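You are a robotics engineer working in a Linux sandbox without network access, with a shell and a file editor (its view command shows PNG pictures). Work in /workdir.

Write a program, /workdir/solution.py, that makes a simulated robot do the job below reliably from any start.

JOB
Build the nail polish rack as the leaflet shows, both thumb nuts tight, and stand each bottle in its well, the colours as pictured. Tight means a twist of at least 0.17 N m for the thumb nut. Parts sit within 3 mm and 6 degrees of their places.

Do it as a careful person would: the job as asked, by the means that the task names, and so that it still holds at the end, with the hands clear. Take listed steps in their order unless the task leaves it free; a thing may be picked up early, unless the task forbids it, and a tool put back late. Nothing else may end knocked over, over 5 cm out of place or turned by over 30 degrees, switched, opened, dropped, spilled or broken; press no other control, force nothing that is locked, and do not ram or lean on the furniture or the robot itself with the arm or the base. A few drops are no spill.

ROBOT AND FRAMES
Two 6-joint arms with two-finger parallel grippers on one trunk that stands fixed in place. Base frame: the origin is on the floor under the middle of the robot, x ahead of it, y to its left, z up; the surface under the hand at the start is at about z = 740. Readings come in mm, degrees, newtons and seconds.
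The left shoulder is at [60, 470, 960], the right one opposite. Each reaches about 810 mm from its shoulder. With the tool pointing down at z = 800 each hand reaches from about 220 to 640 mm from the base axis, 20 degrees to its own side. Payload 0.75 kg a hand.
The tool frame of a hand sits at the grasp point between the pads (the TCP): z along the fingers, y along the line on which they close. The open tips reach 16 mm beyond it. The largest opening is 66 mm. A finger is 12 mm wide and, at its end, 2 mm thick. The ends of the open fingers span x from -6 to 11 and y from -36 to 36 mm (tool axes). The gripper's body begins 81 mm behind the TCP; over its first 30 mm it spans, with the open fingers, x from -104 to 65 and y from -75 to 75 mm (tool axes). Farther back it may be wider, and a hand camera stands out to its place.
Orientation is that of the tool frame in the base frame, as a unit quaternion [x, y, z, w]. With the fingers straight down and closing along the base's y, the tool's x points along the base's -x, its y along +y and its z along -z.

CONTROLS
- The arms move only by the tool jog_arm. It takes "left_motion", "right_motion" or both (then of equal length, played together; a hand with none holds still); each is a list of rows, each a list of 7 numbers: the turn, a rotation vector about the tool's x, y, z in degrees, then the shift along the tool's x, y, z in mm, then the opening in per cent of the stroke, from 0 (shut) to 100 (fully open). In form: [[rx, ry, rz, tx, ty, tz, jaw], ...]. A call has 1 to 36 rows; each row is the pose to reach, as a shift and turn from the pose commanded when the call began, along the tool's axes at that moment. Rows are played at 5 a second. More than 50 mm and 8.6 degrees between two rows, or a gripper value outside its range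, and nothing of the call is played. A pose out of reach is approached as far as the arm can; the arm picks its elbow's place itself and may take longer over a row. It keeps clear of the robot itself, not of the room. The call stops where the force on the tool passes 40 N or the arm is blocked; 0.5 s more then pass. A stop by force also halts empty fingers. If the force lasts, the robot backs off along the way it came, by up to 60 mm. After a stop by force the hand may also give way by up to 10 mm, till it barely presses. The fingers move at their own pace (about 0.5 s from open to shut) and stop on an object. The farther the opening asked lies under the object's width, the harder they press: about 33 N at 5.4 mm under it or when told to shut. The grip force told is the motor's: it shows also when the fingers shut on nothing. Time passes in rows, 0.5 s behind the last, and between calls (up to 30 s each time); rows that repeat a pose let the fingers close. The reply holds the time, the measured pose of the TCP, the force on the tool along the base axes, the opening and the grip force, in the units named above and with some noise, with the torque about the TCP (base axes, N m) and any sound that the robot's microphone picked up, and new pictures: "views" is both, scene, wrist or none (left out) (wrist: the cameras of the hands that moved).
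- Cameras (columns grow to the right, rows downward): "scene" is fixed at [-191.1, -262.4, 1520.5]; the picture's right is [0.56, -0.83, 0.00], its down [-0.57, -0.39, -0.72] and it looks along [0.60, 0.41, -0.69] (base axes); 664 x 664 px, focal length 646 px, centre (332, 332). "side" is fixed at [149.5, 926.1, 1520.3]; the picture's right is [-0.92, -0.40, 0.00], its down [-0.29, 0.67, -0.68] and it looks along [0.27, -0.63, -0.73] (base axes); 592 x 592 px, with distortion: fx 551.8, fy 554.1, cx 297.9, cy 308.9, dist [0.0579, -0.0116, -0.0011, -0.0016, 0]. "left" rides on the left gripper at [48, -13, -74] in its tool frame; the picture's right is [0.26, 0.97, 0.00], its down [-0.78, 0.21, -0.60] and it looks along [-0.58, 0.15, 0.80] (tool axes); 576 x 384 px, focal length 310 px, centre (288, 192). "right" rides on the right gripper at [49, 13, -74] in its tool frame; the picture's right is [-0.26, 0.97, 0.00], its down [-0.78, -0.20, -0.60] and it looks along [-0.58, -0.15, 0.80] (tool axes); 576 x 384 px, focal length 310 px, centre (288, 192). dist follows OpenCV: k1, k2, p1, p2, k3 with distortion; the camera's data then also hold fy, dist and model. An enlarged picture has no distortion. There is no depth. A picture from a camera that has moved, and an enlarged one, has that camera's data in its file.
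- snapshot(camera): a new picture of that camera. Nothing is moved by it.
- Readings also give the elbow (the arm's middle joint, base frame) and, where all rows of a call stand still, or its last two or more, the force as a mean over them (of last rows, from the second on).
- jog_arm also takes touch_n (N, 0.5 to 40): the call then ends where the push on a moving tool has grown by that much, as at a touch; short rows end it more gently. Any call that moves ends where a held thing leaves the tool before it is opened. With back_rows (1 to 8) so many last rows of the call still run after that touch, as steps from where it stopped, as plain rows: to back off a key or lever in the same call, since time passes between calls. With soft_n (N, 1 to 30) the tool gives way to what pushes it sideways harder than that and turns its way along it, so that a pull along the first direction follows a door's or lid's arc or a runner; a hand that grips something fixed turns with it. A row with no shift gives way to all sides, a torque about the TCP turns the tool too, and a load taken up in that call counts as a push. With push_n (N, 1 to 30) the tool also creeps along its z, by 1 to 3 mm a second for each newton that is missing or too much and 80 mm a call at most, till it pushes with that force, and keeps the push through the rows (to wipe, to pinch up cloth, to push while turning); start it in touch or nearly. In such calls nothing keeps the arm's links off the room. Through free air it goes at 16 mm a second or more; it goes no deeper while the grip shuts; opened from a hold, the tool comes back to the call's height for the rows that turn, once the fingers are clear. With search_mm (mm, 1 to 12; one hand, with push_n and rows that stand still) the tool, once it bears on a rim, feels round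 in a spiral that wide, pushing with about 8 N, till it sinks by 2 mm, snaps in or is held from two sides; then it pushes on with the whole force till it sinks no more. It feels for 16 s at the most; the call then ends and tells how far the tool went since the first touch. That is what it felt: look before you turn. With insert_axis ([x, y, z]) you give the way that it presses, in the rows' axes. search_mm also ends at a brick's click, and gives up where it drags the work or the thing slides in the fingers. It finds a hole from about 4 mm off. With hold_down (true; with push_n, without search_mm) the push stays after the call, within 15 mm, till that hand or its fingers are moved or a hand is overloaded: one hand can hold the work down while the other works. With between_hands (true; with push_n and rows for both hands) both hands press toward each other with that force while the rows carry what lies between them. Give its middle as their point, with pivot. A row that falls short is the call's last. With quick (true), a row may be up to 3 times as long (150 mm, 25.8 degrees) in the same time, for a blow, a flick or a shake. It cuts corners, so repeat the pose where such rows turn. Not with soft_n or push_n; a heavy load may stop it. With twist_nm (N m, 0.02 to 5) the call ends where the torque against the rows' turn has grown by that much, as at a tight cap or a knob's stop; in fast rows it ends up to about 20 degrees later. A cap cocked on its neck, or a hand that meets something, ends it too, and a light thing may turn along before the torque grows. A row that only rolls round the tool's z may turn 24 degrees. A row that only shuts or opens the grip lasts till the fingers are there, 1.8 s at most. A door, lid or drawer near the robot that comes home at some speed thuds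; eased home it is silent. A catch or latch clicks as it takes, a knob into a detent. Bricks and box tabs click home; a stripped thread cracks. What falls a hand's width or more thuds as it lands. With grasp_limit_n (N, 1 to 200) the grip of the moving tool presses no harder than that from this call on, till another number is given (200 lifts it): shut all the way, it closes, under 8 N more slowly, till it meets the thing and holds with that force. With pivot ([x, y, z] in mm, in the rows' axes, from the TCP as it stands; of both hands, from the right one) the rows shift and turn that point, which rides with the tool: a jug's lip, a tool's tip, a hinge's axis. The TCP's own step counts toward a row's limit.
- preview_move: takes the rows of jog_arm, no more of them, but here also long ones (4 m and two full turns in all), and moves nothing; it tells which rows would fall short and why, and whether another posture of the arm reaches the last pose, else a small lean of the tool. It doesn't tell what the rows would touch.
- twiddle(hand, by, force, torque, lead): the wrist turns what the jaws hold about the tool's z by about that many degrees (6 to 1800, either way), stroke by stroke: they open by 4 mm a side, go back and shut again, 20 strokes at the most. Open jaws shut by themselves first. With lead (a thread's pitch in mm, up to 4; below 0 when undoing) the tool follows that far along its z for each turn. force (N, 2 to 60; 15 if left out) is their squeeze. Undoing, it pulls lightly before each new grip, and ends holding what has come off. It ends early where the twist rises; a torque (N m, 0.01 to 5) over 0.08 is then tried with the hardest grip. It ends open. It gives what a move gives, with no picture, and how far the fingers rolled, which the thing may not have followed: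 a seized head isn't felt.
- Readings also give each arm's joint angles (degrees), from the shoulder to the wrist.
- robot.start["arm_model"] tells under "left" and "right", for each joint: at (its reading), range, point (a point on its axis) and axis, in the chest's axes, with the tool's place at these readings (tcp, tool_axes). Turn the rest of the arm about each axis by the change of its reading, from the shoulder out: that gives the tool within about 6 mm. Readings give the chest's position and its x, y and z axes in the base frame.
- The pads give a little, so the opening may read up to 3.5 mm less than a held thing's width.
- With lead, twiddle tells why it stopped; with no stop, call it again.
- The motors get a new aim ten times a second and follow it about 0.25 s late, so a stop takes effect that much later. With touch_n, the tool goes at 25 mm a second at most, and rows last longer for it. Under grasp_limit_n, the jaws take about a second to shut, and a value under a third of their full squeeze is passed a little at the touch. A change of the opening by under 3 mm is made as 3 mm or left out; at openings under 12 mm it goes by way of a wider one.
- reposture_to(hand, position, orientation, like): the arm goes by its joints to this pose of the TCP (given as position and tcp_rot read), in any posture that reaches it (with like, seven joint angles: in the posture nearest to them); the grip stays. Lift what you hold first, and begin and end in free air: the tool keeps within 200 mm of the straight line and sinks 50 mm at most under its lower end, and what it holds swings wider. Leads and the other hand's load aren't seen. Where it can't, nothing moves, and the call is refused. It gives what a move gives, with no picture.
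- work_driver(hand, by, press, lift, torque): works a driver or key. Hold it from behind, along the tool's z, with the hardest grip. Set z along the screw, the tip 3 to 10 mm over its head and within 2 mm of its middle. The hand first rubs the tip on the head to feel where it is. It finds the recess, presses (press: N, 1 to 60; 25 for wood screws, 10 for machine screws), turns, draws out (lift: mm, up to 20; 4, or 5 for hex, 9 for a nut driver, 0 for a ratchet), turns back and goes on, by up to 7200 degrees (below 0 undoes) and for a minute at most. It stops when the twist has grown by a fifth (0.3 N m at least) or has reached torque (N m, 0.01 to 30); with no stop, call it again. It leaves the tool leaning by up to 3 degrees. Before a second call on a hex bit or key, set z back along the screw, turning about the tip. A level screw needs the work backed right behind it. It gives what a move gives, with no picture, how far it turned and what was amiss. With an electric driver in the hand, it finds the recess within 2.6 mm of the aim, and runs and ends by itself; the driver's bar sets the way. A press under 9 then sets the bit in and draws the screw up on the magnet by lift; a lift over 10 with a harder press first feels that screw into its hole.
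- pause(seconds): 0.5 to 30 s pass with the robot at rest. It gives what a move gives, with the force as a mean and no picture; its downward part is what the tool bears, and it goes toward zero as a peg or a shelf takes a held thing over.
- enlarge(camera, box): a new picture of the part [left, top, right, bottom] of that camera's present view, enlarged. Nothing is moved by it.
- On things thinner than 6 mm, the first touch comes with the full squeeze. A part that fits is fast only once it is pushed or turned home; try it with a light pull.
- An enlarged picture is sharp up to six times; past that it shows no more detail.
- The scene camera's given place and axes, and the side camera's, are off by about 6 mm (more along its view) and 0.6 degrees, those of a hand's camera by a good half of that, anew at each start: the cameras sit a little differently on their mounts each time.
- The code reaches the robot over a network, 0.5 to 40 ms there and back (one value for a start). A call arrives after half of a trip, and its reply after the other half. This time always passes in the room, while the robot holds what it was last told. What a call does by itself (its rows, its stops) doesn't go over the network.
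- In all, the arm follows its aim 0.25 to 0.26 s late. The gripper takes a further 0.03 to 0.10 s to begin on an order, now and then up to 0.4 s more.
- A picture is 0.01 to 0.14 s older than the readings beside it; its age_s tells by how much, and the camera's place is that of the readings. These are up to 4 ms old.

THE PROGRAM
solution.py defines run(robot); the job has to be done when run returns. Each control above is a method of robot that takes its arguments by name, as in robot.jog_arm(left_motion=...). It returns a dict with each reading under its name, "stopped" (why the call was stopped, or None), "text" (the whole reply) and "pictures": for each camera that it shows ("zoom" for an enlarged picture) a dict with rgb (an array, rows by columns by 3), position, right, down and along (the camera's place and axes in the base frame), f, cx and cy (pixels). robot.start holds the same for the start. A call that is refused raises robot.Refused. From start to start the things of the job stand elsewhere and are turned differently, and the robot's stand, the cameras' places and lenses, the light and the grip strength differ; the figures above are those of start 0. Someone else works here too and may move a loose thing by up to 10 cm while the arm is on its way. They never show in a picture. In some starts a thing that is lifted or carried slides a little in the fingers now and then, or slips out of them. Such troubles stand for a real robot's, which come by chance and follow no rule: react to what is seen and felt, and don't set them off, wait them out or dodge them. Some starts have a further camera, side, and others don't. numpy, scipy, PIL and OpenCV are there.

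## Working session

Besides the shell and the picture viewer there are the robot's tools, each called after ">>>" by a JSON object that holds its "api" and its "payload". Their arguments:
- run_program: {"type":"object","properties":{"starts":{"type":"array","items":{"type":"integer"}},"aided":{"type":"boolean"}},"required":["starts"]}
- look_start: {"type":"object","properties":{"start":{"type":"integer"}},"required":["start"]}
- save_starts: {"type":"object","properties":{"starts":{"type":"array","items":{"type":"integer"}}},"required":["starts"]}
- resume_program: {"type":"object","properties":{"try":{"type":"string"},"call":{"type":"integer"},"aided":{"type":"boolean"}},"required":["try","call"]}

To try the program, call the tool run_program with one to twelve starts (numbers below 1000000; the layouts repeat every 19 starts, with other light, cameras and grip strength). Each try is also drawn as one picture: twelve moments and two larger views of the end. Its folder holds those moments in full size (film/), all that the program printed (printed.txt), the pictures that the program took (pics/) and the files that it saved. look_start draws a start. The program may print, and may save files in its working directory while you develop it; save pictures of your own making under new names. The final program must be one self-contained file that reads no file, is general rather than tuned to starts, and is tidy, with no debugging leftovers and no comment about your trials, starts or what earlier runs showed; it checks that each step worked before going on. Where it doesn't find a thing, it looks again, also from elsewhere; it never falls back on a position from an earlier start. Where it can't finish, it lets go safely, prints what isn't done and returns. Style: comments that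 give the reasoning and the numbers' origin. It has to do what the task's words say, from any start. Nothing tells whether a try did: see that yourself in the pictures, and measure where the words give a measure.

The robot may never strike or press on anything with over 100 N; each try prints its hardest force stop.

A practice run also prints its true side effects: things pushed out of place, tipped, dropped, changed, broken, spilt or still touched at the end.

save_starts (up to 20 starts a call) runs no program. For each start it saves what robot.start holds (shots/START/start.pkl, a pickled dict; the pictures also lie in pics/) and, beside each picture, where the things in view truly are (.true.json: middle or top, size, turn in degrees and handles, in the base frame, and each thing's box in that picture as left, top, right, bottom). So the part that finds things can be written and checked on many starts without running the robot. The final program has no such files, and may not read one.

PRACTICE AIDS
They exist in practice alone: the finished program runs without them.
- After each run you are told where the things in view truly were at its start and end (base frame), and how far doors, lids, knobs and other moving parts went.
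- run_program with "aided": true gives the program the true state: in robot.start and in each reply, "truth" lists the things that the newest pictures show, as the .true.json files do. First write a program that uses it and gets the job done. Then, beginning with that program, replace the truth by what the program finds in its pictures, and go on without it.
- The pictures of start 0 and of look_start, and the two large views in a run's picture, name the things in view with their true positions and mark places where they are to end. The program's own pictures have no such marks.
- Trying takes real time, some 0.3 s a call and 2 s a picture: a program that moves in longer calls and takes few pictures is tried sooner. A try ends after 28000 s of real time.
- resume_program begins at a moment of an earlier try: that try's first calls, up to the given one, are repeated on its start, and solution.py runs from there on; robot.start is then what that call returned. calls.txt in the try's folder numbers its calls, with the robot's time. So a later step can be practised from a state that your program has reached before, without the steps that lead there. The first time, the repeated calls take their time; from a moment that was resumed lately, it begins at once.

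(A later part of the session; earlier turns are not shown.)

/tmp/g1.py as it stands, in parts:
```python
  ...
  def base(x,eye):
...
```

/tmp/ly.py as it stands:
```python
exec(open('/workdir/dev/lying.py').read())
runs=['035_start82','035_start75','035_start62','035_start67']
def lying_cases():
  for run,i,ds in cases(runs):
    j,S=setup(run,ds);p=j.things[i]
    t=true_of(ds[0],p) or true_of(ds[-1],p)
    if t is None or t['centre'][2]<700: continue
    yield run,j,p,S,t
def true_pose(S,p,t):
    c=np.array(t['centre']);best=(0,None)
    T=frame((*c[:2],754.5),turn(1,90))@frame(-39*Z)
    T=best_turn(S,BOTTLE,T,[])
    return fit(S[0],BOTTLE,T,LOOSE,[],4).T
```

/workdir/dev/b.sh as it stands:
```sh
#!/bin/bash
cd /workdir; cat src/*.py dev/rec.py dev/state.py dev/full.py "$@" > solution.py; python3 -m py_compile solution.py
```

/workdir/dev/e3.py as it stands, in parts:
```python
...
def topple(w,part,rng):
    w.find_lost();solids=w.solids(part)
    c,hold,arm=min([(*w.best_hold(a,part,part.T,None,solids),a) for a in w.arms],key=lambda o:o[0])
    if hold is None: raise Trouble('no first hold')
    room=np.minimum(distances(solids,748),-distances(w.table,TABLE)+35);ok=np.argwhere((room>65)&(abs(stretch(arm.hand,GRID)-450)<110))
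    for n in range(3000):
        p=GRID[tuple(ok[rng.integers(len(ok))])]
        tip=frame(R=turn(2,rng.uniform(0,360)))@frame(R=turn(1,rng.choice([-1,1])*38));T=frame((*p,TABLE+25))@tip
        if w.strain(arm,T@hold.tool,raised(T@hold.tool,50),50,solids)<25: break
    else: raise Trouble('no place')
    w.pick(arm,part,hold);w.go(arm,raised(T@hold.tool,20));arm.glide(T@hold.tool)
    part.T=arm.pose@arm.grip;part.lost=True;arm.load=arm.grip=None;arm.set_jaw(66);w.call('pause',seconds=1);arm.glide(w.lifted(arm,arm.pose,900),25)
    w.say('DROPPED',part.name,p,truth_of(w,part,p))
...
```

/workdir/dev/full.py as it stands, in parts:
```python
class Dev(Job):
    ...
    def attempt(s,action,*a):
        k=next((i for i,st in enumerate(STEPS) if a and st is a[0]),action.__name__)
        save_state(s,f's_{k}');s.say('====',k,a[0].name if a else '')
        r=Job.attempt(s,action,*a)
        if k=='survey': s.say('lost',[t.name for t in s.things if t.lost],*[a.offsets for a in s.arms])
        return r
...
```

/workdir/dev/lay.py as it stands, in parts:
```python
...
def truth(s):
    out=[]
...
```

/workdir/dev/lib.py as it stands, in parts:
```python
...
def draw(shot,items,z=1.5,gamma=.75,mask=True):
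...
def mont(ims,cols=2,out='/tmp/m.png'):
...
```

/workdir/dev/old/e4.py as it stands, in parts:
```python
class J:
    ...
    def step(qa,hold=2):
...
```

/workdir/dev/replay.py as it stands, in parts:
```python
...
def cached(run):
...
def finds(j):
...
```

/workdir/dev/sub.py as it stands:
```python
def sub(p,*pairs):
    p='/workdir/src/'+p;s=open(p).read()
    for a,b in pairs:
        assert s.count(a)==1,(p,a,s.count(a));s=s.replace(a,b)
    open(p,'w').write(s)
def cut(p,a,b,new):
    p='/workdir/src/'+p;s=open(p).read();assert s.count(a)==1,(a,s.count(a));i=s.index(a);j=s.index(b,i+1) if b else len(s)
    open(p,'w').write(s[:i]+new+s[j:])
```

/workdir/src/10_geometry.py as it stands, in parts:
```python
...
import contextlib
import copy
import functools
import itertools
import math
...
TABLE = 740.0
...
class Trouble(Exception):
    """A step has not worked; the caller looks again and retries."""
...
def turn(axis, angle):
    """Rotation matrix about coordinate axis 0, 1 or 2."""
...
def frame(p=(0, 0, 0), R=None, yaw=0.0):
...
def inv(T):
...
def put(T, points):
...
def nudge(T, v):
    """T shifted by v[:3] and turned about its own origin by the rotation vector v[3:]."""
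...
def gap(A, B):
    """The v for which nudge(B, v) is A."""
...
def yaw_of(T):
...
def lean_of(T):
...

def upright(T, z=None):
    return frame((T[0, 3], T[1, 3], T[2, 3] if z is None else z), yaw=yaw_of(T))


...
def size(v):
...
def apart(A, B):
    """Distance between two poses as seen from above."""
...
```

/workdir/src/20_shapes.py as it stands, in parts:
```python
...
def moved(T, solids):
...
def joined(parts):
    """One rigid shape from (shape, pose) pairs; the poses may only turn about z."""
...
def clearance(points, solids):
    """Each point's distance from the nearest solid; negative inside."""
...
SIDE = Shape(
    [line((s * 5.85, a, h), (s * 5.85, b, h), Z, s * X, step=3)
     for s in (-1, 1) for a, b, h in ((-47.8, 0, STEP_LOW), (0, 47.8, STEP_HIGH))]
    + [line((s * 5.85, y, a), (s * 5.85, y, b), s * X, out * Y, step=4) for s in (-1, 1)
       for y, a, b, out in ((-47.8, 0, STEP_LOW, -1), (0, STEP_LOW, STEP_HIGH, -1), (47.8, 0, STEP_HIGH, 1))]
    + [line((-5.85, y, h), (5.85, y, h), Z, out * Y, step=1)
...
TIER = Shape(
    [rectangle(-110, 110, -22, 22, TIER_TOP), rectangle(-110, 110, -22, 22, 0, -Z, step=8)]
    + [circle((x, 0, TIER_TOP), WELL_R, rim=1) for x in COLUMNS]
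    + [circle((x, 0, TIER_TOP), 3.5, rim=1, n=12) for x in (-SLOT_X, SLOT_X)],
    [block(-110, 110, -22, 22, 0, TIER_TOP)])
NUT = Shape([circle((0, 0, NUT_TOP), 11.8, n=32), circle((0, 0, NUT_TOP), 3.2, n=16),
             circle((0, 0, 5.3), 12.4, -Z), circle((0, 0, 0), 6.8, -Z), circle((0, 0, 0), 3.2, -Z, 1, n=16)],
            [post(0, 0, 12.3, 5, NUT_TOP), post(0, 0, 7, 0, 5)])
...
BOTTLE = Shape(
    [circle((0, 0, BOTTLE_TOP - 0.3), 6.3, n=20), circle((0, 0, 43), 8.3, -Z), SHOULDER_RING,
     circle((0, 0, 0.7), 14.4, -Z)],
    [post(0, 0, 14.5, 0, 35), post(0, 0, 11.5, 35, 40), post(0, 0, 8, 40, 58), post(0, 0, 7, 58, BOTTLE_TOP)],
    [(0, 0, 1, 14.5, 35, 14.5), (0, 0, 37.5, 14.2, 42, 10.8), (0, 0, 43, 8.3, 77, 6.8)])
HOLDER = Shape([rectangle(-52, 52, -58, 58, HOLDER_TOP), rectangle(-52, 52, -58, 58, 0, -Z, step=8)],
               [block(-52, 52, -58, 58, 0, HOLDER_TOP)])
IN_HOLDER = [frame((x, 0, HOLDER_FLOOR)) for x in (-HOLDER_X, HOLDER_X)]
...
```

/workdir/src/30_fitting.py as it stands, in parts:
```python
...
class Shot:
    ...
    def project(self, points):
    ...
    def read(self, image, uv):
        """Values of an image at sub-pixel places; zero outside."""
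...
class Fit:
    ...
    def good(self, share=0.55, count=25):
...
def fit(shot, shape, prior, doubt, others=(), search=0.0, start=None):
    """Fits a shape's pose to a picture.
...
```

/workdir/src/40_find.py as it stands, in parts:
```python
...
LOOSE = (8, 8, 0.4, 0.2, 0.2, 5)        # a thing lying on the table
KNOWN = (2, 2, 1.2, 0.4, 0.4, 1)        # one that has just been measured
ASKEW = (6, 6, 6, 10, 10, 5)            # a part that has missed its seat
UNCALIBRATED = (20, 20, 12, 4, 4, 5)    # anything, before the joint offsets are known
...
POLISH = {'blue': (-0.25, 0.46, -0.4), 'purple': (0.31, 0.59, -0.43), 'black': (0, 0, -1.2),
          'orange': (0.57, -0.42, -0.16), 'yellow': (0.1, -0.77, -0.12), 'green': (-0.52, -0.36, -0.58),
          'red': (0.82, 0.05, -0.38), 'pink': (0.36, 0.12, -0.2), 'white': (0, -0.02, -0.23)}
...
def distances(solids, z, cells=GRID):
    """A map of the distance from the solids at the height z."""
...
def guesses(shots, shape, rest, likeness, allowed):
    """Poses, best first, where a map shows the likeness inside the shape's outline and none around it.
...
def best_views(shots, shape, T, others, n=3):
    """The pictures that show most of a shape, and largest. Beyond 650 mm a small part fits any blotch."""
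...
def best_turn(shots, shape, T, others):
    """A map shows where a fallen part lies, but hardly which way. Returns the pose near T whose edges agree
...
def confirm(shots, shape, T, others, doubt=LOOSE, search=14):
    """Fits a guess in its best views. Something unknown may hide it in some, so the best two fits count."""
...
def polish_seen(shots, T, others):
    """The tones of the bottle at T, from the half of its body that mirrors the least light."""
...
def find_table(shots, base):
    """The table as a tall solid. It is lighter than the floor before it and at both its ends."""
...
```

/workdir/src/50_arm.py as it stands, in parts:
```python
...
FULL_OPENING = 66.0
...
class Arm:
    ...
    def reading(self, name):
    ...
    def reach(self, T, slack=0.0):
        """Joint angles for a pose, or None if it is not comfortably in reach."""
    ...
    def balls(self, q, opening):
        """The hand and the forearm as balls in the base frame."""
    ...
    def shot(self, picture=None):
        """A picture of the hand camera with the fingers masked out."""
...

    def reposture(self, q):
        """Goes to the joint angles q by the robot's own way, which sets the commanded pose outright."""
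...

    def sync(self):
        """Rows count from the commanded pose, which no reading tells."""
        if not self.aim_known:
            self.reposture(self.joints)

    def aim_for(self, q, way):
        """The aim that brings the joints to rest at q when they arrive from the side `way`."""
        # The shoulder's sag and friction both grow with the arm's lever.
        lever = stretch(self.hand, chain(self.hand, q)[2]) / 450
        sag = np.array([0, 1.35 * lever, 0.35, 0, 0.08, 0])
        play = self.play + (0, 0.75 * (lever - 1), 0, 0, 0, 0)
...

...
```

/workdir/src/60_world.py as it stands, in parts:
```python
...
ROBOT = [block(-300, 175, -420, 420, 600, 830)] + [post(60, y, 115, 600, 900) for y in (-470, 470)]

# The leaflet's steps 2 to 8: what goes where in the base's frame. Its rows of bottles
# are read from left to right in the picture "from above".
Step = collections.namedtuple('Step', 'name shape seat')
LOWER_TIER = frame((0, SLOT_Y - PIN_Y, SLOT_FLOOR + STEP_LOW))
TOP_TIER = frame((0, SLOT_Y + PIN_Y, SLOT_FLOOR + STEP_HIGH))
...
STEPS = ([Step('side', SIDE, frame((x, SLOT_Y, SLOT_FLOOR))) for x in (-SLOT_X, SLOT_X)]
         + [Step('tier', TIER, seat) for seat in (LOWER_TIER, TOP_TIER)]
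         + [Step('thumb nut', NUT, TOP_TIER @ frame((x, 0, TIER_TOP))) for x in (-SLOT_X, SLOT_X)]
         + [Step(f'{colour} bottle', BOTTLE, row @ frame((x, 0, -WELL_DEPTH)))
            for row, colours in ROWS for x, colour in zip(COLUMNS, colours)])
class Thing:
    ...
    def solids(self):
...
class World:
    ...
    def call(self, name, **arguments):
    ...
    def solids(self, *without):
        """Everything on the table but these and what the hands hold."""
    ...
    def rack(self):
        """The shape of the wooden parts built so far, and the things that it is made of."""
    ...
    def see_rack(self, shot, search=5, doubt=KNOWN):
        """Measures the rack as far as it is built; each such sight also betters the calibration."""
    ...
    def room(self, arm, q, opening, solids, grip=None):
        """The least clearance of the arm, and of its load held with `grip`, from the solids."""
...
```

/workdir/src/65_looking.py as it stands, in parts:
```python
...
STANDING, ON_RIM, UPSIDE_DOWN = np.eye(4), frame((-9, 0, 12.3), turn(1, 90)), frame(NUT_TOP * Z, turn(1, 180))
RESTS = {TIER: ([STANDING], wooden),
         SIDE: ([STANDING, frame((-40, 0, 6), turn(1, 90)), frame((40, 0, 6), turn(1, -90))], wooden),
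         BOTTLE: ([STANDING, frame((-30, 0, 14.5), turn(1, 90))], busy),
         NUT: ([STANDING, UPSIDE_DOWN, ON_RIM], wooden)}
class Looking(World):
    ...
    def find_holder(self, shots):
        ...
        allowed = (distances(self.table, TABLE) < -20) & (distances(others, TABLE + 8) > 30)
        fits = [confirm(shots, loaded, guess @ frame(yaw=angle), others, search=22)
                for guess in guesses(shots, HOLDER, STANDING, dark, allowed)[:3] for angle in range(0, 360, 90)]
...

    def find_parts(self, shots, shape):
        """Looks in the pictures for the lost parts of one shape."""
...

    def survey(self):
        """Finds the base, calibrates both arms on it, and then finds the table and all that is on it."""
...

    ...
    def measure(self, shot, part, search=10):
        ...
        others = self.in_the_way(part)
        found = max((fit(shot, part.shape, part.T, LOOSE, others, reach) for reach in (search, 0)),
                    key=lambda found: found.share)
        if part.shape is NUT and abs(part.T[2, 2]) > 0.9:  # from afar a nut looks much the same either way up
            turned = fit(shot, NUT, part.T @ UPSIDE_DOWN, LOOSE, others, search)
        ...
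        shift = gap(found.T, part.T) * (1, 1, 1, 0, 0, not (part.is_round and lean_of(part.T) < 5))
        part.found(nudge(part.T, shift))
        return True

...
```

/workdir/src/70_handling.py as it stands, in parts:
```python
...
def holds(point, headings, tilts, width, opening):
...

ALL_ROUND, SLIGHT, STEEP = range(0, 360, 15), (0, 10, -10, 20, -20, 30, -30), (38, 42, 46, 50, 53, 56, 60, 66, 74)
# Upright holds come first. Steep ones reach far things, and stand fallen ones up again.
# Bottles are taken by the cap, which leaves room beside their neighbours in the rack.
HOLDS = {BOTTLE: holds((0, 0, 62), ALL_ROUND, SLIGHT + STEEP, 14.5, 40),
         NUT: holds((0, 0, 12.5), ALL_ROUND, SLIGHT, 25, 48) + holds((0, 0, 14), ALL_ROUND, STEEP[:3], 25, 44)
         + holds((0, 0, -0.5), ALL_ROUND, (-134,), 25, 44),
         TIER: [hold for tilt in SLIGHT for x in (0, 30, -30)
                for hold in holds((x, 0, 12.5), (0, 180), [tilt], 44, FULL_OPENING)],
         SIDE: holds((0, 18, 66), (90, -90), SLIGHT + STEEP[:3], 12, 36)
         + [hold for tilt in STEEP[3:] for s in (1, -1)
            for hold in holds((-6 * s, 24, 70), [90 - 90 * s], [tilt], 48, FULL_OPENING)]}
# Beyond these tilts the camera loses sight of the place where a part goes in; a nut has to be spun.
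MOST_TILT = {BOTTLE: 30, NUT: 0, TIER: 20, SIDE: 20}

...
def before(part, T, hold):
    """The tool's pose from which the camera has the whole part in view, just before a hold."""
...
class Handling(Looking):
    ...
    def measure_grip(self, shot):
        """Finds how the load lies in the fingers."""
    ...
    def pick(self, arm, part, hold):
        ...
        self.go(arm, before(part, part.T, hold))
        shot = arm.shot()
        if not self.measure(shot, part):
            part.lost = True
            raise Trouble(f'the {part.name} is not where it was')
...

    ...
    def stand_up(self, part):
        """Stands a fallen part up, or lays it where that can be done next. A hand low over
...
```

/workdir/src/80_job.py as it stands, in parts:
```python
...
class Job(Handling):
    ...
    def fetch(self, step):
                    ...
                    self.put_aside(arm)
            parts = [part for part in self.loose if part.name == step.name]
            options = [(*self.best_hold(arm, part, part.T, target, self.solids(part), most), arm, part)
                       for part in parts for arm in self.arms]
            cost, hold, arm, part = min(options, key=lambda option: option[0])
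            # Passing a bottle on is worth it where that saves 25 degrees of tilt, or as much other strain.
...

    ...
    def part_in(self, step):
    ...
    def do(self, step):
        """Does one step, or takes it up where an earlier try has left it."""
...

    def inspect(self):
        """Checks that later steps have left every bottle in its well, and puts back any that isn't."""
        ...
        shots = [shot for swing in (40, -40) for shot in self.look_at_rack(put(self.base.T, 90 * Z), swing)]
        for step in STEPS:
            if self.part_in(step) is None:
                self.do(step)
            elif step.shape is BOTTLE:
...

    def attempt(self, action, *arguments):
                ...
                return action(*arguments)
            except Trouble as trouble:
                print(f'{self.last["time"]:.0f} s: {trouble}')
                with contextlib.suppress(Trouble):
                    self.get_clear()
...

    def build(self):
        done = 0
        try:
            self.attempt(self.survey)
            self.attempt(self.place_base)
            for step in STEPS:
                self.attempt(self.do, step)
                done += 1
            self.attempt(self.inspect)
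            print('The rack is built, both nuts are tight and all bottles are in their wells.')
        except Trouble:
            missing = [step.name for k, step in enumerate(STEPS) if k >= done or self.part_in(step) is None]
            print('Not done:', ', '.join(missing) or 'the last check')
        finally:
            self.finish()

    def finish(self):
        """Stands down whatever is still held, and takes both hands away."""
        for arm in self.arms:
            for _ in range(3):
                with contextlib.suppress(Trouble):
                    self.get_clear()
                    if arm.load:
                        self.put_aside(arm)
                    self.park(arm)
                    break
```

```bash
cd /workdir; cat > /tmp/e.py <<'E'
exec(open('/workdir/dev/sub.py').read())
cut('50_arm.py','    def reposture(self','    def aim_for','''    def sync(self):
        """Rows count from the commanded pose, which no reading tells; a change of posture sets it outright."""
        if not self.aim_known:
            aim = self.aim_for(self.joints, 0)
            self.job.call('reposture_to', hand=self.hand, position=aim[:3, 3].tolist(),
                          orientation=Rotation.from_matrix(aim[:3, :3]).as_quat().tolist(),
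                          like=list(self.reading('joint angles')))
            self.aim, self.aim_known = aim, True

''')
sub('10_geometry.py',("def upright(T, z=None):","""def leans(T):
    \"\"\"Whether none of a pose's axes is vertical, as when a part has come to rest on another.\"\"\"
    return np.abs(T[2, :3]).max() < math.cos(math.radians(1.5))


def upright(T, z=None):"""))
sub('40_find.py',("ASKEW = (6, 6, 6, 10, 10, 5)            # a part that has missed its seat","ASKEW = (6, 6, 6, 10, 10, 5)            # a part that has missed its seat, or leans on something"))
cut('65_looking.py','    def find_parts','    def survey','''    def candidates(self, shots, shape, rest, count, may_lean):
        """Fits of a shape that lies in the way `rest`: the convincing ones that don't overlap."""
        others, rolls = self.solids() + ROBOT, shape is BOTTLE and rest is not STANDING
        taken = self.solids(self.holder) + ROBOT if shape is SIDE else others
        # The table's near edge may lie in the robot's shadow, and seem farther off than it is.
        allowed = (distances(self.table, TABLE) < 10) & (distances(taken, TABLE + 8) > 6)
        poses = guesses(shots, shape, rest, striking if rolls else RESTS[shape][1], allowed)[:count]
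        if rest is STANDING:
            poses += [self.base.T @ step.seat for step in STEPS if step.shape is shape and self.built]
            poses += [self.holder.T @ T for T in IN_HOLDER if shape is SIDE and not self.holder.lost]
        elif rest is not UPSIDE_DOWN:
            poses = [best_turn(shots, shape, T, others) for T in poses[:20]]
        fits = [confirm(shots, shape, T, others, search=0 if rolls else 14) for T in poses]
        for k, T in enumerate(poses[:5] if may_lean else ()):
            leaning = confirm(shots, shape, T, others, ASKEW)
            if leaning.good(max(0.7, fits[k].share + 0.08), 60):
                fits[k] = leaning
        chosen = []
        for found in sorted(fits, key=lambda found: -found.share):
            # The chrome cap of a lying bottle mirrors the table, and hardly shows against it.
            convincing = found.good(0.62, 50) if rolls else found.good(0.65, 30)
            if convincing and clearance(put(found.T, shape.solids[0][0][None, :3, 3]), taken)[0] > 4:
                chosen.append(found)
                taken = taken + moved(found.T, shape.solids)
        return chosen

    def find_parts(self, shots, shape):
        """Looks in the pictures for the lost parts of one shape."""
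        for rest in RESTS[shape][0]:
            missing = [part for part in self.parts if part.lost and part.shape is shape]
            if not missing:
                return
            may_lean = shape in (SIDE, TIER) and missing[0].T is not None
            fits = self.candidates(shots, shape, rest, 36 + 3 * len(missing), may_lean)
            cost = np.zeros((len(fits), len(missing)))
            if shape is BOTTLE:
                tones, others = [POLISH[part.name.split()[0]] for part in missing], self.solids() + ROBOT
                for k, found in enumerate(fits):
                    cost[k] = np.nan_to_num(np.linalg.norm(polish_seen(shots, found.T, others) - tones, axis=1), nan=1)
            shares = np.array([found.share for found in fits])[:, None]
            for k, j in zip(*linear_sum_assignment(np.minimum(cost, 0.6) - shares)):
                T = fits[k].T
                if cost[k, j] < 0.45:
                    missing[j].found(T if leans(T) else frame(T[:3, 3], turn(2, yaw_of(T @ inv(rest))) @ rest[:3, :3]))

''')
sub('65_looking.py',("""        found = max((fit(shot, part.shape, part.T, LOOSE, others, reach) for reach in (search, 0)),
                    key=lambda found: found.share)
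""","""        doubt = ASKEW if leans(part.T) else LOOSE
        found = max((fit(shot, part.shape, part.T, doubt, others, reach) for reach in (search, 0)),
                    key=lambda found: found.share)
"""),("""        part.found(nudge(part.T, shift))""","""        part.found(found.T if doubt is ASKEW else nudge(part.T, shift))"""))
E
python3 /tmp/e.py; sed -i 's/arm.glide(w.lifted(arm,arm.pose,900),25)/w.rise(arm,900,25)/' dev/e3.py
cat > /tmp/t9.py <<'E'
exec(open('/tmp/ly.py').read())
if len(sys.argv)>1: runs=[r for r in runs if r[-2:] in sys.argv[1:]]
for run,j,p,S,t in lying_cases():
    t0=time.time()
    for n in range(1,len(S)+1):
        j.find_parts(S[:n],p.shape)
        if not p.lost: break
    print(run[-2:],p.name,n,'LOST' if p.lost else (put(p.T,p.shape.height/2*Z*(p.shape is BOTTLE)+(p.shape is SIDE)*58.5*Z)-t['centre'],round(lean_of(p.T)),t['tilt']),'%.0fs'%(time.time()-t0),end=' ',flush=True)
    if not p.lost:
        t0=time.time();j.pick=lambda a,p,h:print(a.hand,h.tilt,end=' ');j.put_down=lambda a,pl:print(pl[:2,3],round(lean_of(pl)),end=' ')
        print(j.stand_up(p),'%.0fs'%(time.time()-t0),end='')
    print()
E
python3 /tmp/t9.py 82 75 > /tmp/o1 2>&1 & python3 /tmp/t9.py 62 67 > /tmp/o2 2>&1; wait; cat /tmp/o1 /tmp/o2
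```

```text
82 white bottle 1 (array([-1.22,  1.16, -0.48]), 90, 90) 8s right 66 [ 485. -390.] 0 True 1s
75 white bottle 1 (array([-1.23, -2.72, -0.49]), 90, 90) 15s False 0s
75 side 1 (array([-1.17, -1.06, -0.13]), 90, 90) 19s left 50 [397.5 562.5] 0 True 1s
75 black bottle 2 (array([-2.92, -0.84, -0.49]), 90, 90) 17s right 46 [ 407.5 -522.5] 0 True 1s
75 side 1 (array([-1.09, -2.12, -0.09]), 79, 79) 21s left 56 [420.  212.5] 0 True 1s
75 pink bottle 1 (array([-0.66, -2.44, -0.51]), 90, 90) 10s left 46 [355.   62.5] 0 True 2s
62 white bottle 1 (array([-6.39, -0.78, -0.49]), 90, 90) 8s right 66 [ 495. -420.] 0 True 1s
62 side 1 (array([-5.29,  1.38, -0.15]), 90, 90) 8s left 50 [420. 620.] 0 True 1s
62 side 1 (array([-6.3 ,  1.29, -0.08]), 90, 90) 6s left 50 [420. 620.] 0 True 1s
62 black bottle 1 (array([-7.52,  0.19, -0.55]), 90, 90) 13s right 66 [ 337.5 -167.5] 0 True 1s
62 orange bottle 1 (array([-6.48, -1.5 , -0.5 ]), 90, 90) 6s right 46 [ 567.5 -420. ] 0 True 1s
62 side 1 (array([-4.98,  0.63, -0.23]), 90, 90) 8s left 60 [570. 470.] 0 True 0s
67 white bottle 1 (array([ 1.08,  2.01, -0.47]), 90, 90) 11s right 46 [ 457.5 -152.5] 0 True 1s
67 side 2 (array([-0.32,  1.9 , -1.45]), 72, 72) 49s False 0s
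67 black bottle 1 (array([ 1.86,  0.79, -0.55]), 90, 90) 6s right 50 [ 410. -470.] 0 True 0s
67 orange bottle 2 (array([ 1.67,  0.93, -0.61]), 90, 90) 23s right 46 [ 532.5 -280. ] 0 True 1s
67 side 1 (array([ 0.1 ,  1.1 , -0.29]), 90, 90) 8s left 56 [565. 400.] 0 True 0s
67 pink bottle 2 (array([ 0.78,  1.79, -0.5 ]), 90, 90) 24s False 0s
```

```bash
cd /workdir; cat > /tmp/e.py <<'E'
exec(open('/workdir/dev/sub.py').read())
cut('70_handling.py','ALL_ROUND, SLIGHT','# Beyond these tilts','''ALL_ROUND, SLIGHT, STEEP = range(0, 360, 15), (0, 10, -10, 20, -20, 30, -30), (38, 42, 46, 50, 53, 56, 60, 66, 74)
SQUARE = (90, -90, -74, 105, -105)
# Upright holds come first. Steep ones reach far things and stand fallen ones up again; square ones only carry these.
# Bottles are taken by the cap, which leaves room beside their neighbours in the rack.
HOLDS = {BOTTLE: holds((0, 0, 62), ALL_ROUND, SLIGHT + STEEP + SQUARE, 14.5, 40),
         NUT: holds((0, 0, 12.5), ALL_ROUND, SLIGHT, 25, 48) + holds((0, 0, 14), ALL_ROUND, STEEP[:3], 25, 44)
         + holds((0, 0, -0.5), ALL_ROUND, (-134,), 25, 44),
         TIER: [hold for tilt in SLIGHT for x in (0, 30, -30)
                for hold in holds((x, 0, 12.5), (0, 180), [tilt], 44, FULL_OPENING)],
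         SIDE: holds((0, 18, 66), (90, -90), SLIGHT + STEEP[:3], 12, 36)
         + [hold for tilt in STEEP[3:] + SQUARE for s in (1, -1)
            for hold in holds((-6 * s, 24, 70), [90 - 90 * s * np.sign(tilt)], [tilt], 48, FULL_OPENING)]}
''')
E
python3 /tmp/e.py; cat > /tmp/t9.py <<'E'
exec(open('/tmp/ly.py').read())
runs=['035_start75','035_start67']
for run,j,p,S,t in lying_cases():
    if t['centre'][0] not in (339,380,297): continue
    j.find_parts(S,p.shape)
    t0=time.time();j.pick=lambda a,p,h:print(a.hand,h.tilt,end=' ');j.put_down=lambda a,pl:(print(pl[:2,3],round(lean_of(pl)),end=' '),p.found(pl))
    print(run,p.name,j.stand_up(p),j.stand_up(p),'%.0fs'%(time.time()-t0))
E
python3 /tmp/t9.py; cat dev/replay.py
```

```text
035_start75 white bottle False False 0s
035_start67 side False False 0s
035_start67 pink bottle False False 1s
# replays the pictures of a recorded run: moves are ignored, each snapshot gives the next recorded one
exec(open('/workdir/dev/lib.py').read());sys.path.insert(0,'/workdir/dev');from lay import truth
import time
class Out(Exception): pass
class Replay:
    Refused=KeyError
    def __init__(s,run):
        s.dir=glob.glob(f'/workdir/runs/{run}*')[0];log=pickle.load(open(s.dir+'/log.pkl','rb'));s.n=int(s.dir.split('start')[-1])
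        s.start=dict(log[0][2]);s.start['pictures']=s.start['pics'];s.snaps=[];last=None
        for k,(n,a,d,_) in enumerate(log):
            if 'left_position' in d: last=d
            if n=='snapshot' and a['camera'] in HANDS: s.snaps.append((k,a['camera'],last))
        s.files={h:sorted(glob.glob(s.dir+f'/pics/*_{h}.png'),key=lambda f:int(os.path.basename(f).split('_')[0]))[1:] for h in HANDS}
        s.used={h:0 for h in HANDS};s.k=0
class RJob(Job):
    def go(s,arm,goal):
        r=s.robot
        if r.k>=len(r.snaps): raise Out
        s.last=r.snaps[r.k][2]
    def call(s,name,**a):
        r=s.robot;k,h,last=r.snaps[r.k];assert name=='snapshot' and a['camera']==h,(name,a,h,k)
        f=r.files[h][r.used[h]];r.used[h]+=1;r.k+=1;s.last=last
        return {'pictures':{h:pic(f)}}
    def find_holder(s,shots): s.shots=shots;Job.find_holder(s,shots)
def report(j,n):
    tr=truth(n%19);o=[]
    for p in j.parts:
        nm={'side':'stepped rack side','tier':'rack tier'}.get(p.name,p.name.replace('bottle','nail polish'))
        e=None if p.lost else min(size(p.T[:2,3]-x['centre'][:2]) for x in tr if x['name']==nm)
        if e is None or e>11: o.append(p.name+' '+('LOST' if p.lost else f'{e:.0f}'))
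    return o
def cached(run):
    "the job after the calibration of the survey, with its shots"
    f=f'/tmp/sv_{run}.pkl'
    j=RJob(Replay(run))
    if not os.path.exists(f):
        j.find_parts=lambda *a:None;j.survey();del j.find_parts
        pickle.dump(([(s.rgb,s.f,s.centre,s.T,s.free,s.tool,s.arm.hand) for s in j.shots],j.base.T,[(a.offsets,a.mount) for a in j.arms]),open(f,'wb'))
        j=RJob(Replay(run))
    S,B,A=pickle.load(open(f,'rb'));j.base.found(B);j.shots=[]
    for a,(o,m) in zip(j.arms,A): a.offsets,a.mount=o,m
    for rgb,ff,c,T,free,tool,h in S:
        s=Shot(dict(rgb=rgb,f=ff,cx=c[0]+.5,cy=c[1]+.5),T);s.free=free;s.tool=tool;s.arm=j.arms[HANDS.index(h)];j.shots.append(s)
    return j
def finds(j):
    shots=j.shots
    j.table=find_table(shots,j.base.T);j.find_holder(shots);j.find_parts(shots,TIER);j.leaflet.found(find_leaflet(shots,j.base.T,j.solids()))
    for sh in (BOTTLE,NUT): j.find_parts(shots,sh)
if __name__=='__main__' and sys.argv[0].endswith('replay.py'):
    for run in sys.argv[1:]:
        t=time.time();j=cached(run);finds(j);T=j.table[0][0]
        print(run,j.robot.n%19,f'{time.time()-t:.0f}s',put(T,(-450,0,0))[:2],j.leaflet.T[:2,3],report(j,j.robot.n),flush=True)Traceback (most recent call last):
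  File "/tmp/e.py", line 2, in <module>
    cut('70_handling.py','ALL_ROUND, SLIGHT','# Beyond these tilts','''ALL_ROUND, SLIGHT, STEEP = range(0, 360, 15), (0, 10, -10, 20, -20, 30, -30), (38, 42, 46, 50, 53, 56, 60, 66, 74)
    ~~~^^^^^^^^^^^^^^^^^^^^^^^^^^^^^^^^^^^^^^^^^^^^^^^^^^^^^^^^^^^^^^^^^^^^^^^^^^^^^^^^^^^^^^^^^^^^^^^^^^^^^^^^^^^^^^^^^^^^^^^^^^^^^^^^^^^^^^^^^^^^^^^^^^^^^^^^^^^^^^^^^^^^^^^^^^^^^^^^^^
    SQUARE = (90, -90, -74, 105, -105)
    ^^^^^^^^^^^^^^^^^^^^^^^^^^^^^^^^^^
    ...<9 lines>...
                for hold in holds((-6 * s, 24, 70), [90 - 90 * s * np.sign(tilt)], [tilt], 48, FULL_OPENING)]}
                ^^^^^^^^^^^^^^^^^^^^^^^^^^^^^^^^^^^^^^^^^^^^^^^^^^^^^^^^^^^^^^^^^^^^^^^^^^^^^^^^^^^^^^^^^^^^^^
    ''')
    ^^^^
  File "<string>", line 7, in cut
AssertionError: ('ALL_ROUND, SLIGHT', 3)
```

```bash
cd /workdir; sed -i "s/cut('70_handling.py','ALL_ROUND, SLIGHT',/cut('70_handling.py','ALL_ROUND, SLIGHT, STEEP =',/" /tmp/e.py; python3 /tmp/e.py && python3 /tmp/t9.py & cd /workdir; sleep 3; ls /tmp/sv_*; python3 dev/replay.py 033_start78 033_start85 033_start87 033_start89 033_start91 033_start92 033_start93 031_start71 031_start64; wait
```

```text
/tmp/sv_027_start38.pkl
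/tmp/sv_027_start41.pkl
/tmp/sv_027_start42.pkl
/tmp/sv_031_start62.pkl
/tmp/sv_031_start64.pkl
/tmp/sv_031_start65.pkl
/tmp/sv_031_start67.pkl
/tmp/sv_031_start69.pkl
/tmp/sv_031_start71.pkl
/tmp/sv_031_start75.pkl
/tmp/sv_032_start58.pkl
/tmp/sv_032_start62.pkl
/tmp/sv_032_start69.pkl
/tmp/sv_032_start70.pkl
033_start78 2 34s [219.17 149.99] [686.68 246.45] ['orange bottle 13']
033_start85 9 51s [217.5   2.5] [673.41   6.27] ['yellow bottle LOST']
left -90 [350.  287.5] 90 left 46 [380.  287.5] 0 035_start75 white bottle True True 7s
035_start67 side False False 0s
035_start67 pink bottle False False 1s
033_start87 11 30s [251.87  42.5 ] [730.28  26.97] []
033_start89 13 28s [220.   97.5] [622.84  88.55] []
033_start91 15 29s [207.5   0. ] [640.    -3.26] []
033_start92 16 29s [220.  50.] [658.11  40.86] ['side LOST', 'side LOST']
033_start93 17 28s [222.5 -52.5] [690.39  59.88] []
031_start71 14 17s [246.73 -44.99] [741.09  59.67] []
031_start64 7 16s [248.61   2.51] [720.86 -36.99] []
```

```bash
cd /workdir; cat > /tmp/t10.py <<'E'
exec(open('/workdir/dev/replay.py').read().replace("if __name__","if 0 and __name__"))
j=cached('033_start85');finds(j)
c=next(x['centre'] for x in truth(9) if 'yellow' in x['name']);T=frame((*c[:2],740));others=j.solids()+ROBOT
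f=confirm(j.shots,BOTTLE,T,others);print(c,f.T[:3,3],f.share,f.count,polish_seen(j.shots,f.T,others))
G=guesses(j.shots,BOTTLE,STANDING,busy,1);print([(k,g[:2,3]) for k,g in enumerate(G) if apart(g,T)<30])
ims=[]
for s in best_views(j.shots,BOTTLE,T,others,4):
    g=fit(s,BOTTLE,f.T,KNOWN,others,4);print(g.share,g.count)
    im=draw(s,[(BOTTLE,g.T,others)],z=2.5);u=(s.project(put(T,[40*Z]))[0]*2.5).astype(int)
    ims.append(cv2.copyMakeBorder(im,200,200,200,200,0)[u[1]+30:u[1]+370,u[0]+30:u[0]+370])
j=cached('033_start92');j.table=find_table(j.shots,j.base.T)
sd=[x for x in truth(16) if 'side' in x['name']];c=np.mean([x['centre'] for x in sd],0);T=frame((*c[:2],740),yaw=sd[0]['yaw'])
loaded=joined([(HOLDER, STANDING)] + [(SIDE, T_) for T_ in IN_HOLDER]);others=j.solids()
allowed = (distances(j.table, TABLE) < -20) & (distances(others, TABLE + 8) > 30)
print(c,sd[0]['yaw'],[(g[:2,3],yaw_of(g)) for g in guesses(j.shots,HOLDER,STANDING,dark,allowed)[:5]])
f=confirm(j.shots,loaded,T,others,search=22);print(f.share,f.count)
for s in best_views(j.shots,loaded,T,others,4):
    g=fit(s,loaded,f.T,KNOWN,others,4);print(g.share,g.count)
    im=draw(s,[(loaded,g.T,others)],z=1.3);u=(s.project(put(T,[40*Z]))[0]*1.3).astype(int)
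    ims.append(cv2.copyMakeBorder(im,200,200,200,200,0)[u[1]+30:u[1]+370,u[0]+30:u[0]+370])
mont(ims,4)
E
python3 /tmp/t10.py
```

```text
[462.0, -510.0, 779.0] [ 468.32 -507.15  739.92] 0.8180530973451328 156 [ 0.15 -0.92 -0.18]
[(18, array([ 467.5, -485. ])), (80, array([ 465., -535.]))]
0.8672566371681416 98
0.76 57
[500. 265. 804.] -90.0 [(array([502.5, 295. ]), 90.0), (array([502.5, 240. ]), 90.0), (array([ 562.5, -577.5]), 168.0), (array([ 842.5, -160. ]), 108.0), (array([502.5, 360. ]), 90.0)]
0.9244444444444444 850
0.9488888888888889 427
0.8568627450980392 437
0.9 423
0.8852459016393442 378
```

View /tmp/m.png

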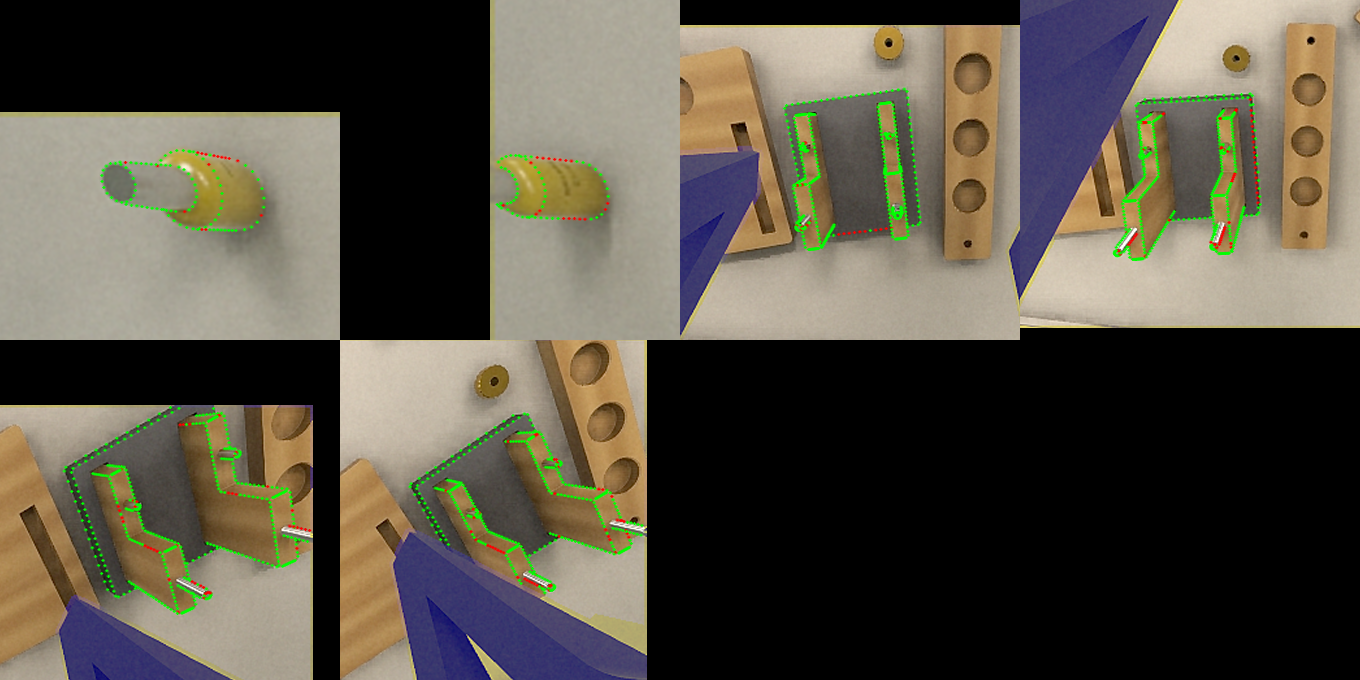

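```bash
cd /workdir; sed -i 's/others, search=22)/others, search=35)/' src/65_looking.py; cat > /tmp/t11.py <<'E'
exec(open('/tmp/ly.py').read())
runs=['035_start67'];ims=[]
for run,j,p,S,t in lying_cases():
    if t['centre'][0] not in (380,297): continue
    j.find_parts(S,p.shape);solids=j.solids(p);print(p.name,p.T[:3,3],p.T[:3,2])
    ims.append(draw(S[0],[(p.shape,p.T,[])],z=1.2))
    for arm in j.arms:
        for h in HOLDS[p.shape]:
            tool=p.T@h.tool
            if tool[2,2]>-.6: continue
            q=arm.reach(tool);hi=arm.reach(before(p,p.T,h),2)
            if q is None: continue
            b=arm.balls(q,h.opening);low=(b[:,2]-1.3*b[:,3]).min()-TABLE
            if p.shape is BOTTLE and abs(tool[2,1])>.2: continue
            print(arm.hand,h.tilt,hi is not None,round(low,1),[round(j.room(arm,x,h.opening,solids),1) for x in (q,hi) if x is not None])
mont(ims,2)
E
python3 /tmp/t11.py
```

```text
side [382.98 214.22 747.23] [-0.05 -0.98  0.21]
left 50 True 17.7 [np.float64(-1.2), np.float64(78.9)]
left 53 True 17.7 [np.float64(-1.1), np.float64(80.4)]
left 56 True 17.6 [np.float64(-1.1), np.float64(81.6)]
left 60 True 17.6 [np.float64(-1.0), np.float64(82.9)]
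left 66 True 17.6 [np.float64(-1.6), np.float64(84.2)]
left 74 True 17.7 [np.float64(-2.7), np.float64(85.7)]
left 90 True 16.6 [np.float64(-2.7), np.float64(87.9)]
left -90 True 17.6 [np.float64(-2.9), np.float64(86.0)]
left -74 True 17.4 [np.float64(-3.8), np.float64(82.3)]
left 105 True 15.6 [np.float64(-2.9), np.float64(83.0)]
left -105 True 17.7 [np.float64(-2.8), np.float64(88.0)]
pink bottle [ 313.34 -229.83  754.45] [-0.39  0.92  0.  ]
left 46 True 5.7 [np.float64(-14.9), np.float64(-2.8)]
right 38 True -11.7 [np.float64(-17.6), np.float64(-3.1)]
right 42 True -2.1 [np.float64(-16.6), np.float64(-3.1)]
right 46 True 5.7 [np.float64(-14.9), np.float64(-2.8)]
right 50 True 5.4 [np.float64(-14.9), np.float64(-2.4)]
right 53 True 5.2 [np.float64(-13.7), np.float64(-0.6)]
right 56 True 5.1 [np.float64(-12.8), np.float64(2.4)]
right 60 True 4.9 [np.float64(-14.9), np.float64(6.4)]
right 66 True 4.8 [np.float64(-13.8), np.float64(13.2)]
right 74 True 4.7 [np.float64(-14.0), np.float64(23.2)]
right 90 True 4.9 [np.float64(-10.3), np.float64(43.6)]
right -90 True 4.9 [np.float64(-11.8), np.float64(18.8)]
right -74 True 3.4 [np.float64(-13.8), np.float64(0.6)]
right 105 True 3.4 [np.float64(0.3), np.float64(62.0)]
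right -105 True 4.7 [np.float64(-0.6), np.float64(36.1)]
```

View /tmp/m.png

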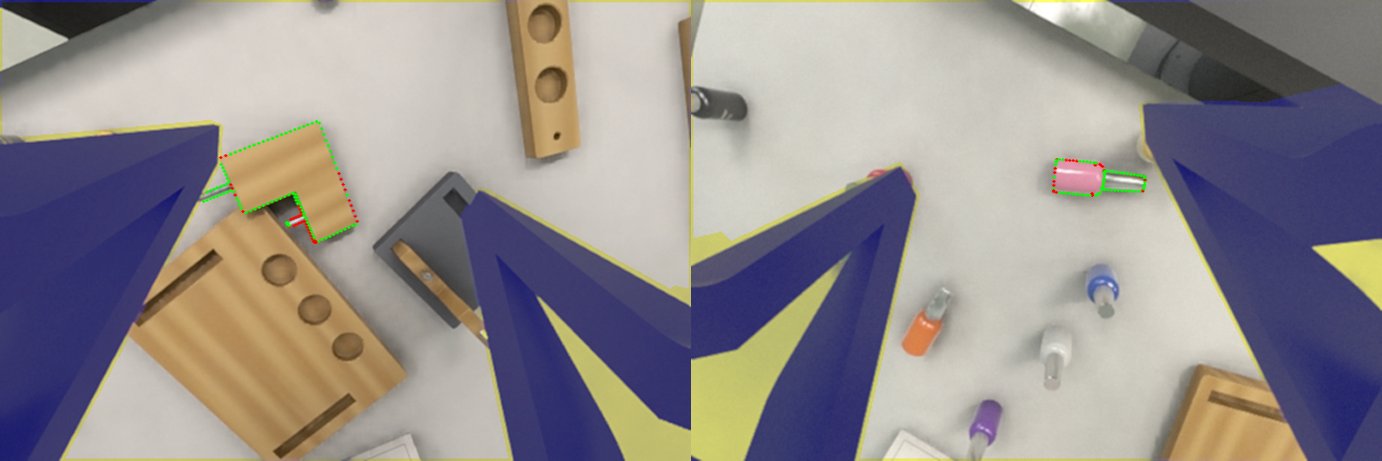

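```bash
cd /workdir; cat > /tmp/e.py <<'E'
exec(open('/workdir/dev/sub.py').read())
sub('70_handling.py',("""for s in (1, -1)
            for hold in holds((-6 * s, 24, 70), [90""","""for s in (1, -1) for z in (70, 56)
            for hold in holds((-6 * s, 24, z), [90"""))
sub('80_job.py',("""            shot = arm.shot()
            self.measure_grip(shot)
            if not self.see_rack(shot):""","""            shot, grip = arm.shot(), arm.grip
            self.measure_grip(shot)
            if size(gap(arm.grip, grip)[3:]) > 10:
                raise Trouble(f'the {part.name} has turned in the fingers')
            if not self.see_rack(shot):"""),
("""            parts = [part for part in self.loose if part.name == step.name]
""","""            parts = [part for part in self.loose if part.name == step.name]
            if not parts:
                break
"""),
("""            except Trouble as trouble:
                print(f'{self.last["time"]:.0f} s: {trouble}')
""","""            except (Trouble, ValueError, cv2.error) as trouble:  # the last two: a picture made no sense
                print(f'{self.last["time"]:.0f} s: {trouble}')
"""))
cut('80_job.py','    def build(self)','    def finish(self','''    def build(self):
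        done = []
        try:
            self.attempt(self.survey)
            self.attempt(self.place_base)
            for step in STEPS:
                try:
                    self.attempt(self.do, step)
                    done.append(step)
                except Trouble:
                    if step.shape is not BOTTLE:
                        raise
                    # No other step rests on a bottle, so the job goes on without one that is gone.
                    self.parts = [part for part in self.parts if not (part.lost and part.name == step.name)]
            self.attempt(self.inspect, done)
            missing = []
        except Trouble:
            missing = ['the last check']
        finally:
            self.finish()
        missing = [step.name for step in STEPS if step not in done or self.part_in(step) is None] + missing
        print(f'Not done: {", ".join(missing)}.' if missing else
              'The rack is built, both nuts are tight and all bottles are in their wells.')

''')
sub('80_job.py',("def inspect(self):","def inspect(self, steps):"),("""        for step in STEPS:
            if self.part_in(step) is None:
                self.do(step)""","""        for step in steps:
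            if self.part_in(step) is None:
                self.do(step)"""))
sub('60_world.py',("""Step = collections.namedtuple('Step', 'name shape seat')
""","""@dataclasses.dataclass(eq=False)
class Step:
    name: str
    shape: Shape
    seat: np.ndarray


"""),("""# The leaflet's steps 2 to 8: what goes where in the base's frame. Its rows of bottles
# are read from left to right in the picture "from above".
""",""),("LOWER_TIER = frame","""# The leaflet's steps 2 to 8: what goes where in the base's frame. Its rows of bottles
# are read from left to right in the picture "from above".
LOWER_TIER = frame"""))
sub('10_geometry.py',("import copy\n","import copy\nimport dataclasses\n"))
E
python3 /tmp/e.py; sed -i "s/s.say('====',k,a\[0\].name if a else '')/s.say('====',k,getattr(a[0],'name','') if a else '')/" dev/full.py; dev/b.sh; python3 dev/plan.py 0 3 5 7 9 14 18 > /tmp/o1 2>&1 & python3 /workdir/dev/plan.py 2 4 6 12 16 > /tmp/o2 2>&1; wait; cat /tmp/o1 /tmp/o2 | cut -c1-260
```

```text
0 17s 547 0.2 17 Lsid Lsid Ltie Ltie Lthu Lthu20>(398,172) Lthu Rblu10 Rpur20 Lbla30>(478,178) Lbla Rora Ryel10 Rgre20 Rred Rpin Lwhi10
3 82s 546 0.1 22 Lblu>(442,508) Lthu>(338,258) SLIDEl0(360,90,0;157) Lsid Lsid Ltie Ltie Lthu Lthu Lblu Rpur20 Lbla30>(500,198) Lbla Rora30 Lyel20 Rgre>(300,-80) Lgre10 Rred20 Rpin>(312,-115) Lpin20 Rwhi>(312,-115) Lwhi20
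5 30s 540 0.0 19 Rbla>(312,-210) Lthu>(358,275) SLIDEl0(290,100,0;113) Lsid Lsid Ltie Ltie Lthu Lthu Rblu>(312,-50) Lblu Rpur20 Rbla10 Lora Ryel20 Rgre10 Rred20 Rpin20 Rwhi
7 24s 556 0.9 27 Rthu>(505,-222) Lthu>(408,420) SLIDEl10(390,150,12;225) Lsid10 Lsid20 Ltie Ltie Lthu Rthu>(310,-25) Lthu Rblu>(312,-25) Lblu Rpur>(312,-25) Lpur Rbla20 Rora>(312,-25) Lora Ryel30>(312,-25) Lyel Rgre>(312,-25) Lgre Rred60>(312,-10) Lred Rpin10>
9 48s 546 0.0 25 Rpur>(462,-215) Lthu>(408,412) SLIDEl0(340,130,0;166) Lsid Lsid Ltie Ltie Lthu Lthu38>(545,320) Lthu Rblu>(348,-50) Lblu10 Rpur>(348,-50) Lpur10 Rbla>(348,-50) Lbla10 Rora>(348,-50) Lora10 Ryel>(348,-50) Lyel10 Rgre20 Rred>(348,-50) Lred10 Rpi
14 70s 540 0.0 26 Ryel>(492,-200) Ltie>(408,402) Rthu>(515,-272) Lthu>(490,198) SLIDEl20(350,90,0;256) Lsid20 Lsid-30>(568,450) Lsid Ltie Ltie Rthu Lthu Rblu10 Rpur20 Rbla20>(332,-90) Lbla10 Rora20 Ryel>(285,-102) Lyel10 Rgre>(285,-102) Lgre10 Rred20 Rpin>(312
18 42s 541 0.0 25 Lthu>(392,315) Lthu>(415,385) Lwhi>(410,460) SLIDEl0(350,140,0;207) Lsid Lsid10 Ltie Ltie Lthu Lthu Rblu>(330,-38) Lblu10 Rpur>(330,-38) Lpur10 Rbla53>(330,-38) Lbla10 Rora>(330,-38) Lora10 Ryel>(330,-38) Lyel Rgre20 Rred46>(330,-38) Lred10 R
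2 72s 546 0.1 25 SLIDEl0(420,140,0;46) Lsid Lsid Ltie Ltie Lthu-10>(528,310) Lthu Lthu20>(538,295) Lthu Rblu20>(290,18) Lblu Rpur>(290,18) Lpur Rbla>(290,18) Lbla Rora>(290,18) Lora Lyel10 Lgre10 Rred>(285,-12) Lred Rpin>(285,-12) Lpin Rwhi30>(285,-10) Lwhi
4 47s 546 0.1 22 Lwhi>(400,385) SLIDEl0(400,190,0;234) Lsid Lsid Ltie Ltie Lthu Lthu Rblu30>(272,-2) Lblu Lpur Rbla>(272,-2) Lbla Lora Ryel>(272,-2) Lyel Rgre>(272,-2) Lgre Lred10 Rpin>(272,-5) Lpin Lwhi
6 38s 540 0.0 20 SLIDEl0(350,90,0;95) Lsid Lsid Ltie Ltie Lthu Lthu Rblu10 Rpur20 Lbla20 Rora20 Ryel>(300,-80) Lyel10 Lgre53>(400,270) Lgre Rred20 Rpin>(300,-80) Lpin10 Rwhi20>(300,-80) Lwhi10
12 31s 619 11.9 17 Lsid Lsid20 Ltie Ltie Lthu Lthu>(242,78) Rthu Rblu20 Rpur20 Rbla Rora10>(245,85) Lora Ryel Rgre Rred20 Rpin Rwhi
16 58s 546 0.1 22 Lred>(505,452) Rgre>(365,-175) Lpur>(568,500) SLIDEl10(330,120,0;157) Lsid Lsid Ltie Ltie Lthu Lthu10>(380,325) Lthu Rblu>(360,-58) Lblu10 Lpur Rbla20 Lora20 Ryel>(348,-58) Lyel10 Rgre20 Lred Rpin20 Rwhi10
```

```bash
cd /workdir; sed -i 's/if not (part.lost and part.name == step.name)\]/if not (part.lost and part.shape is BOTTLE)]/' src/80_job.py; dev/b.sh
```

```text
(no output)
```

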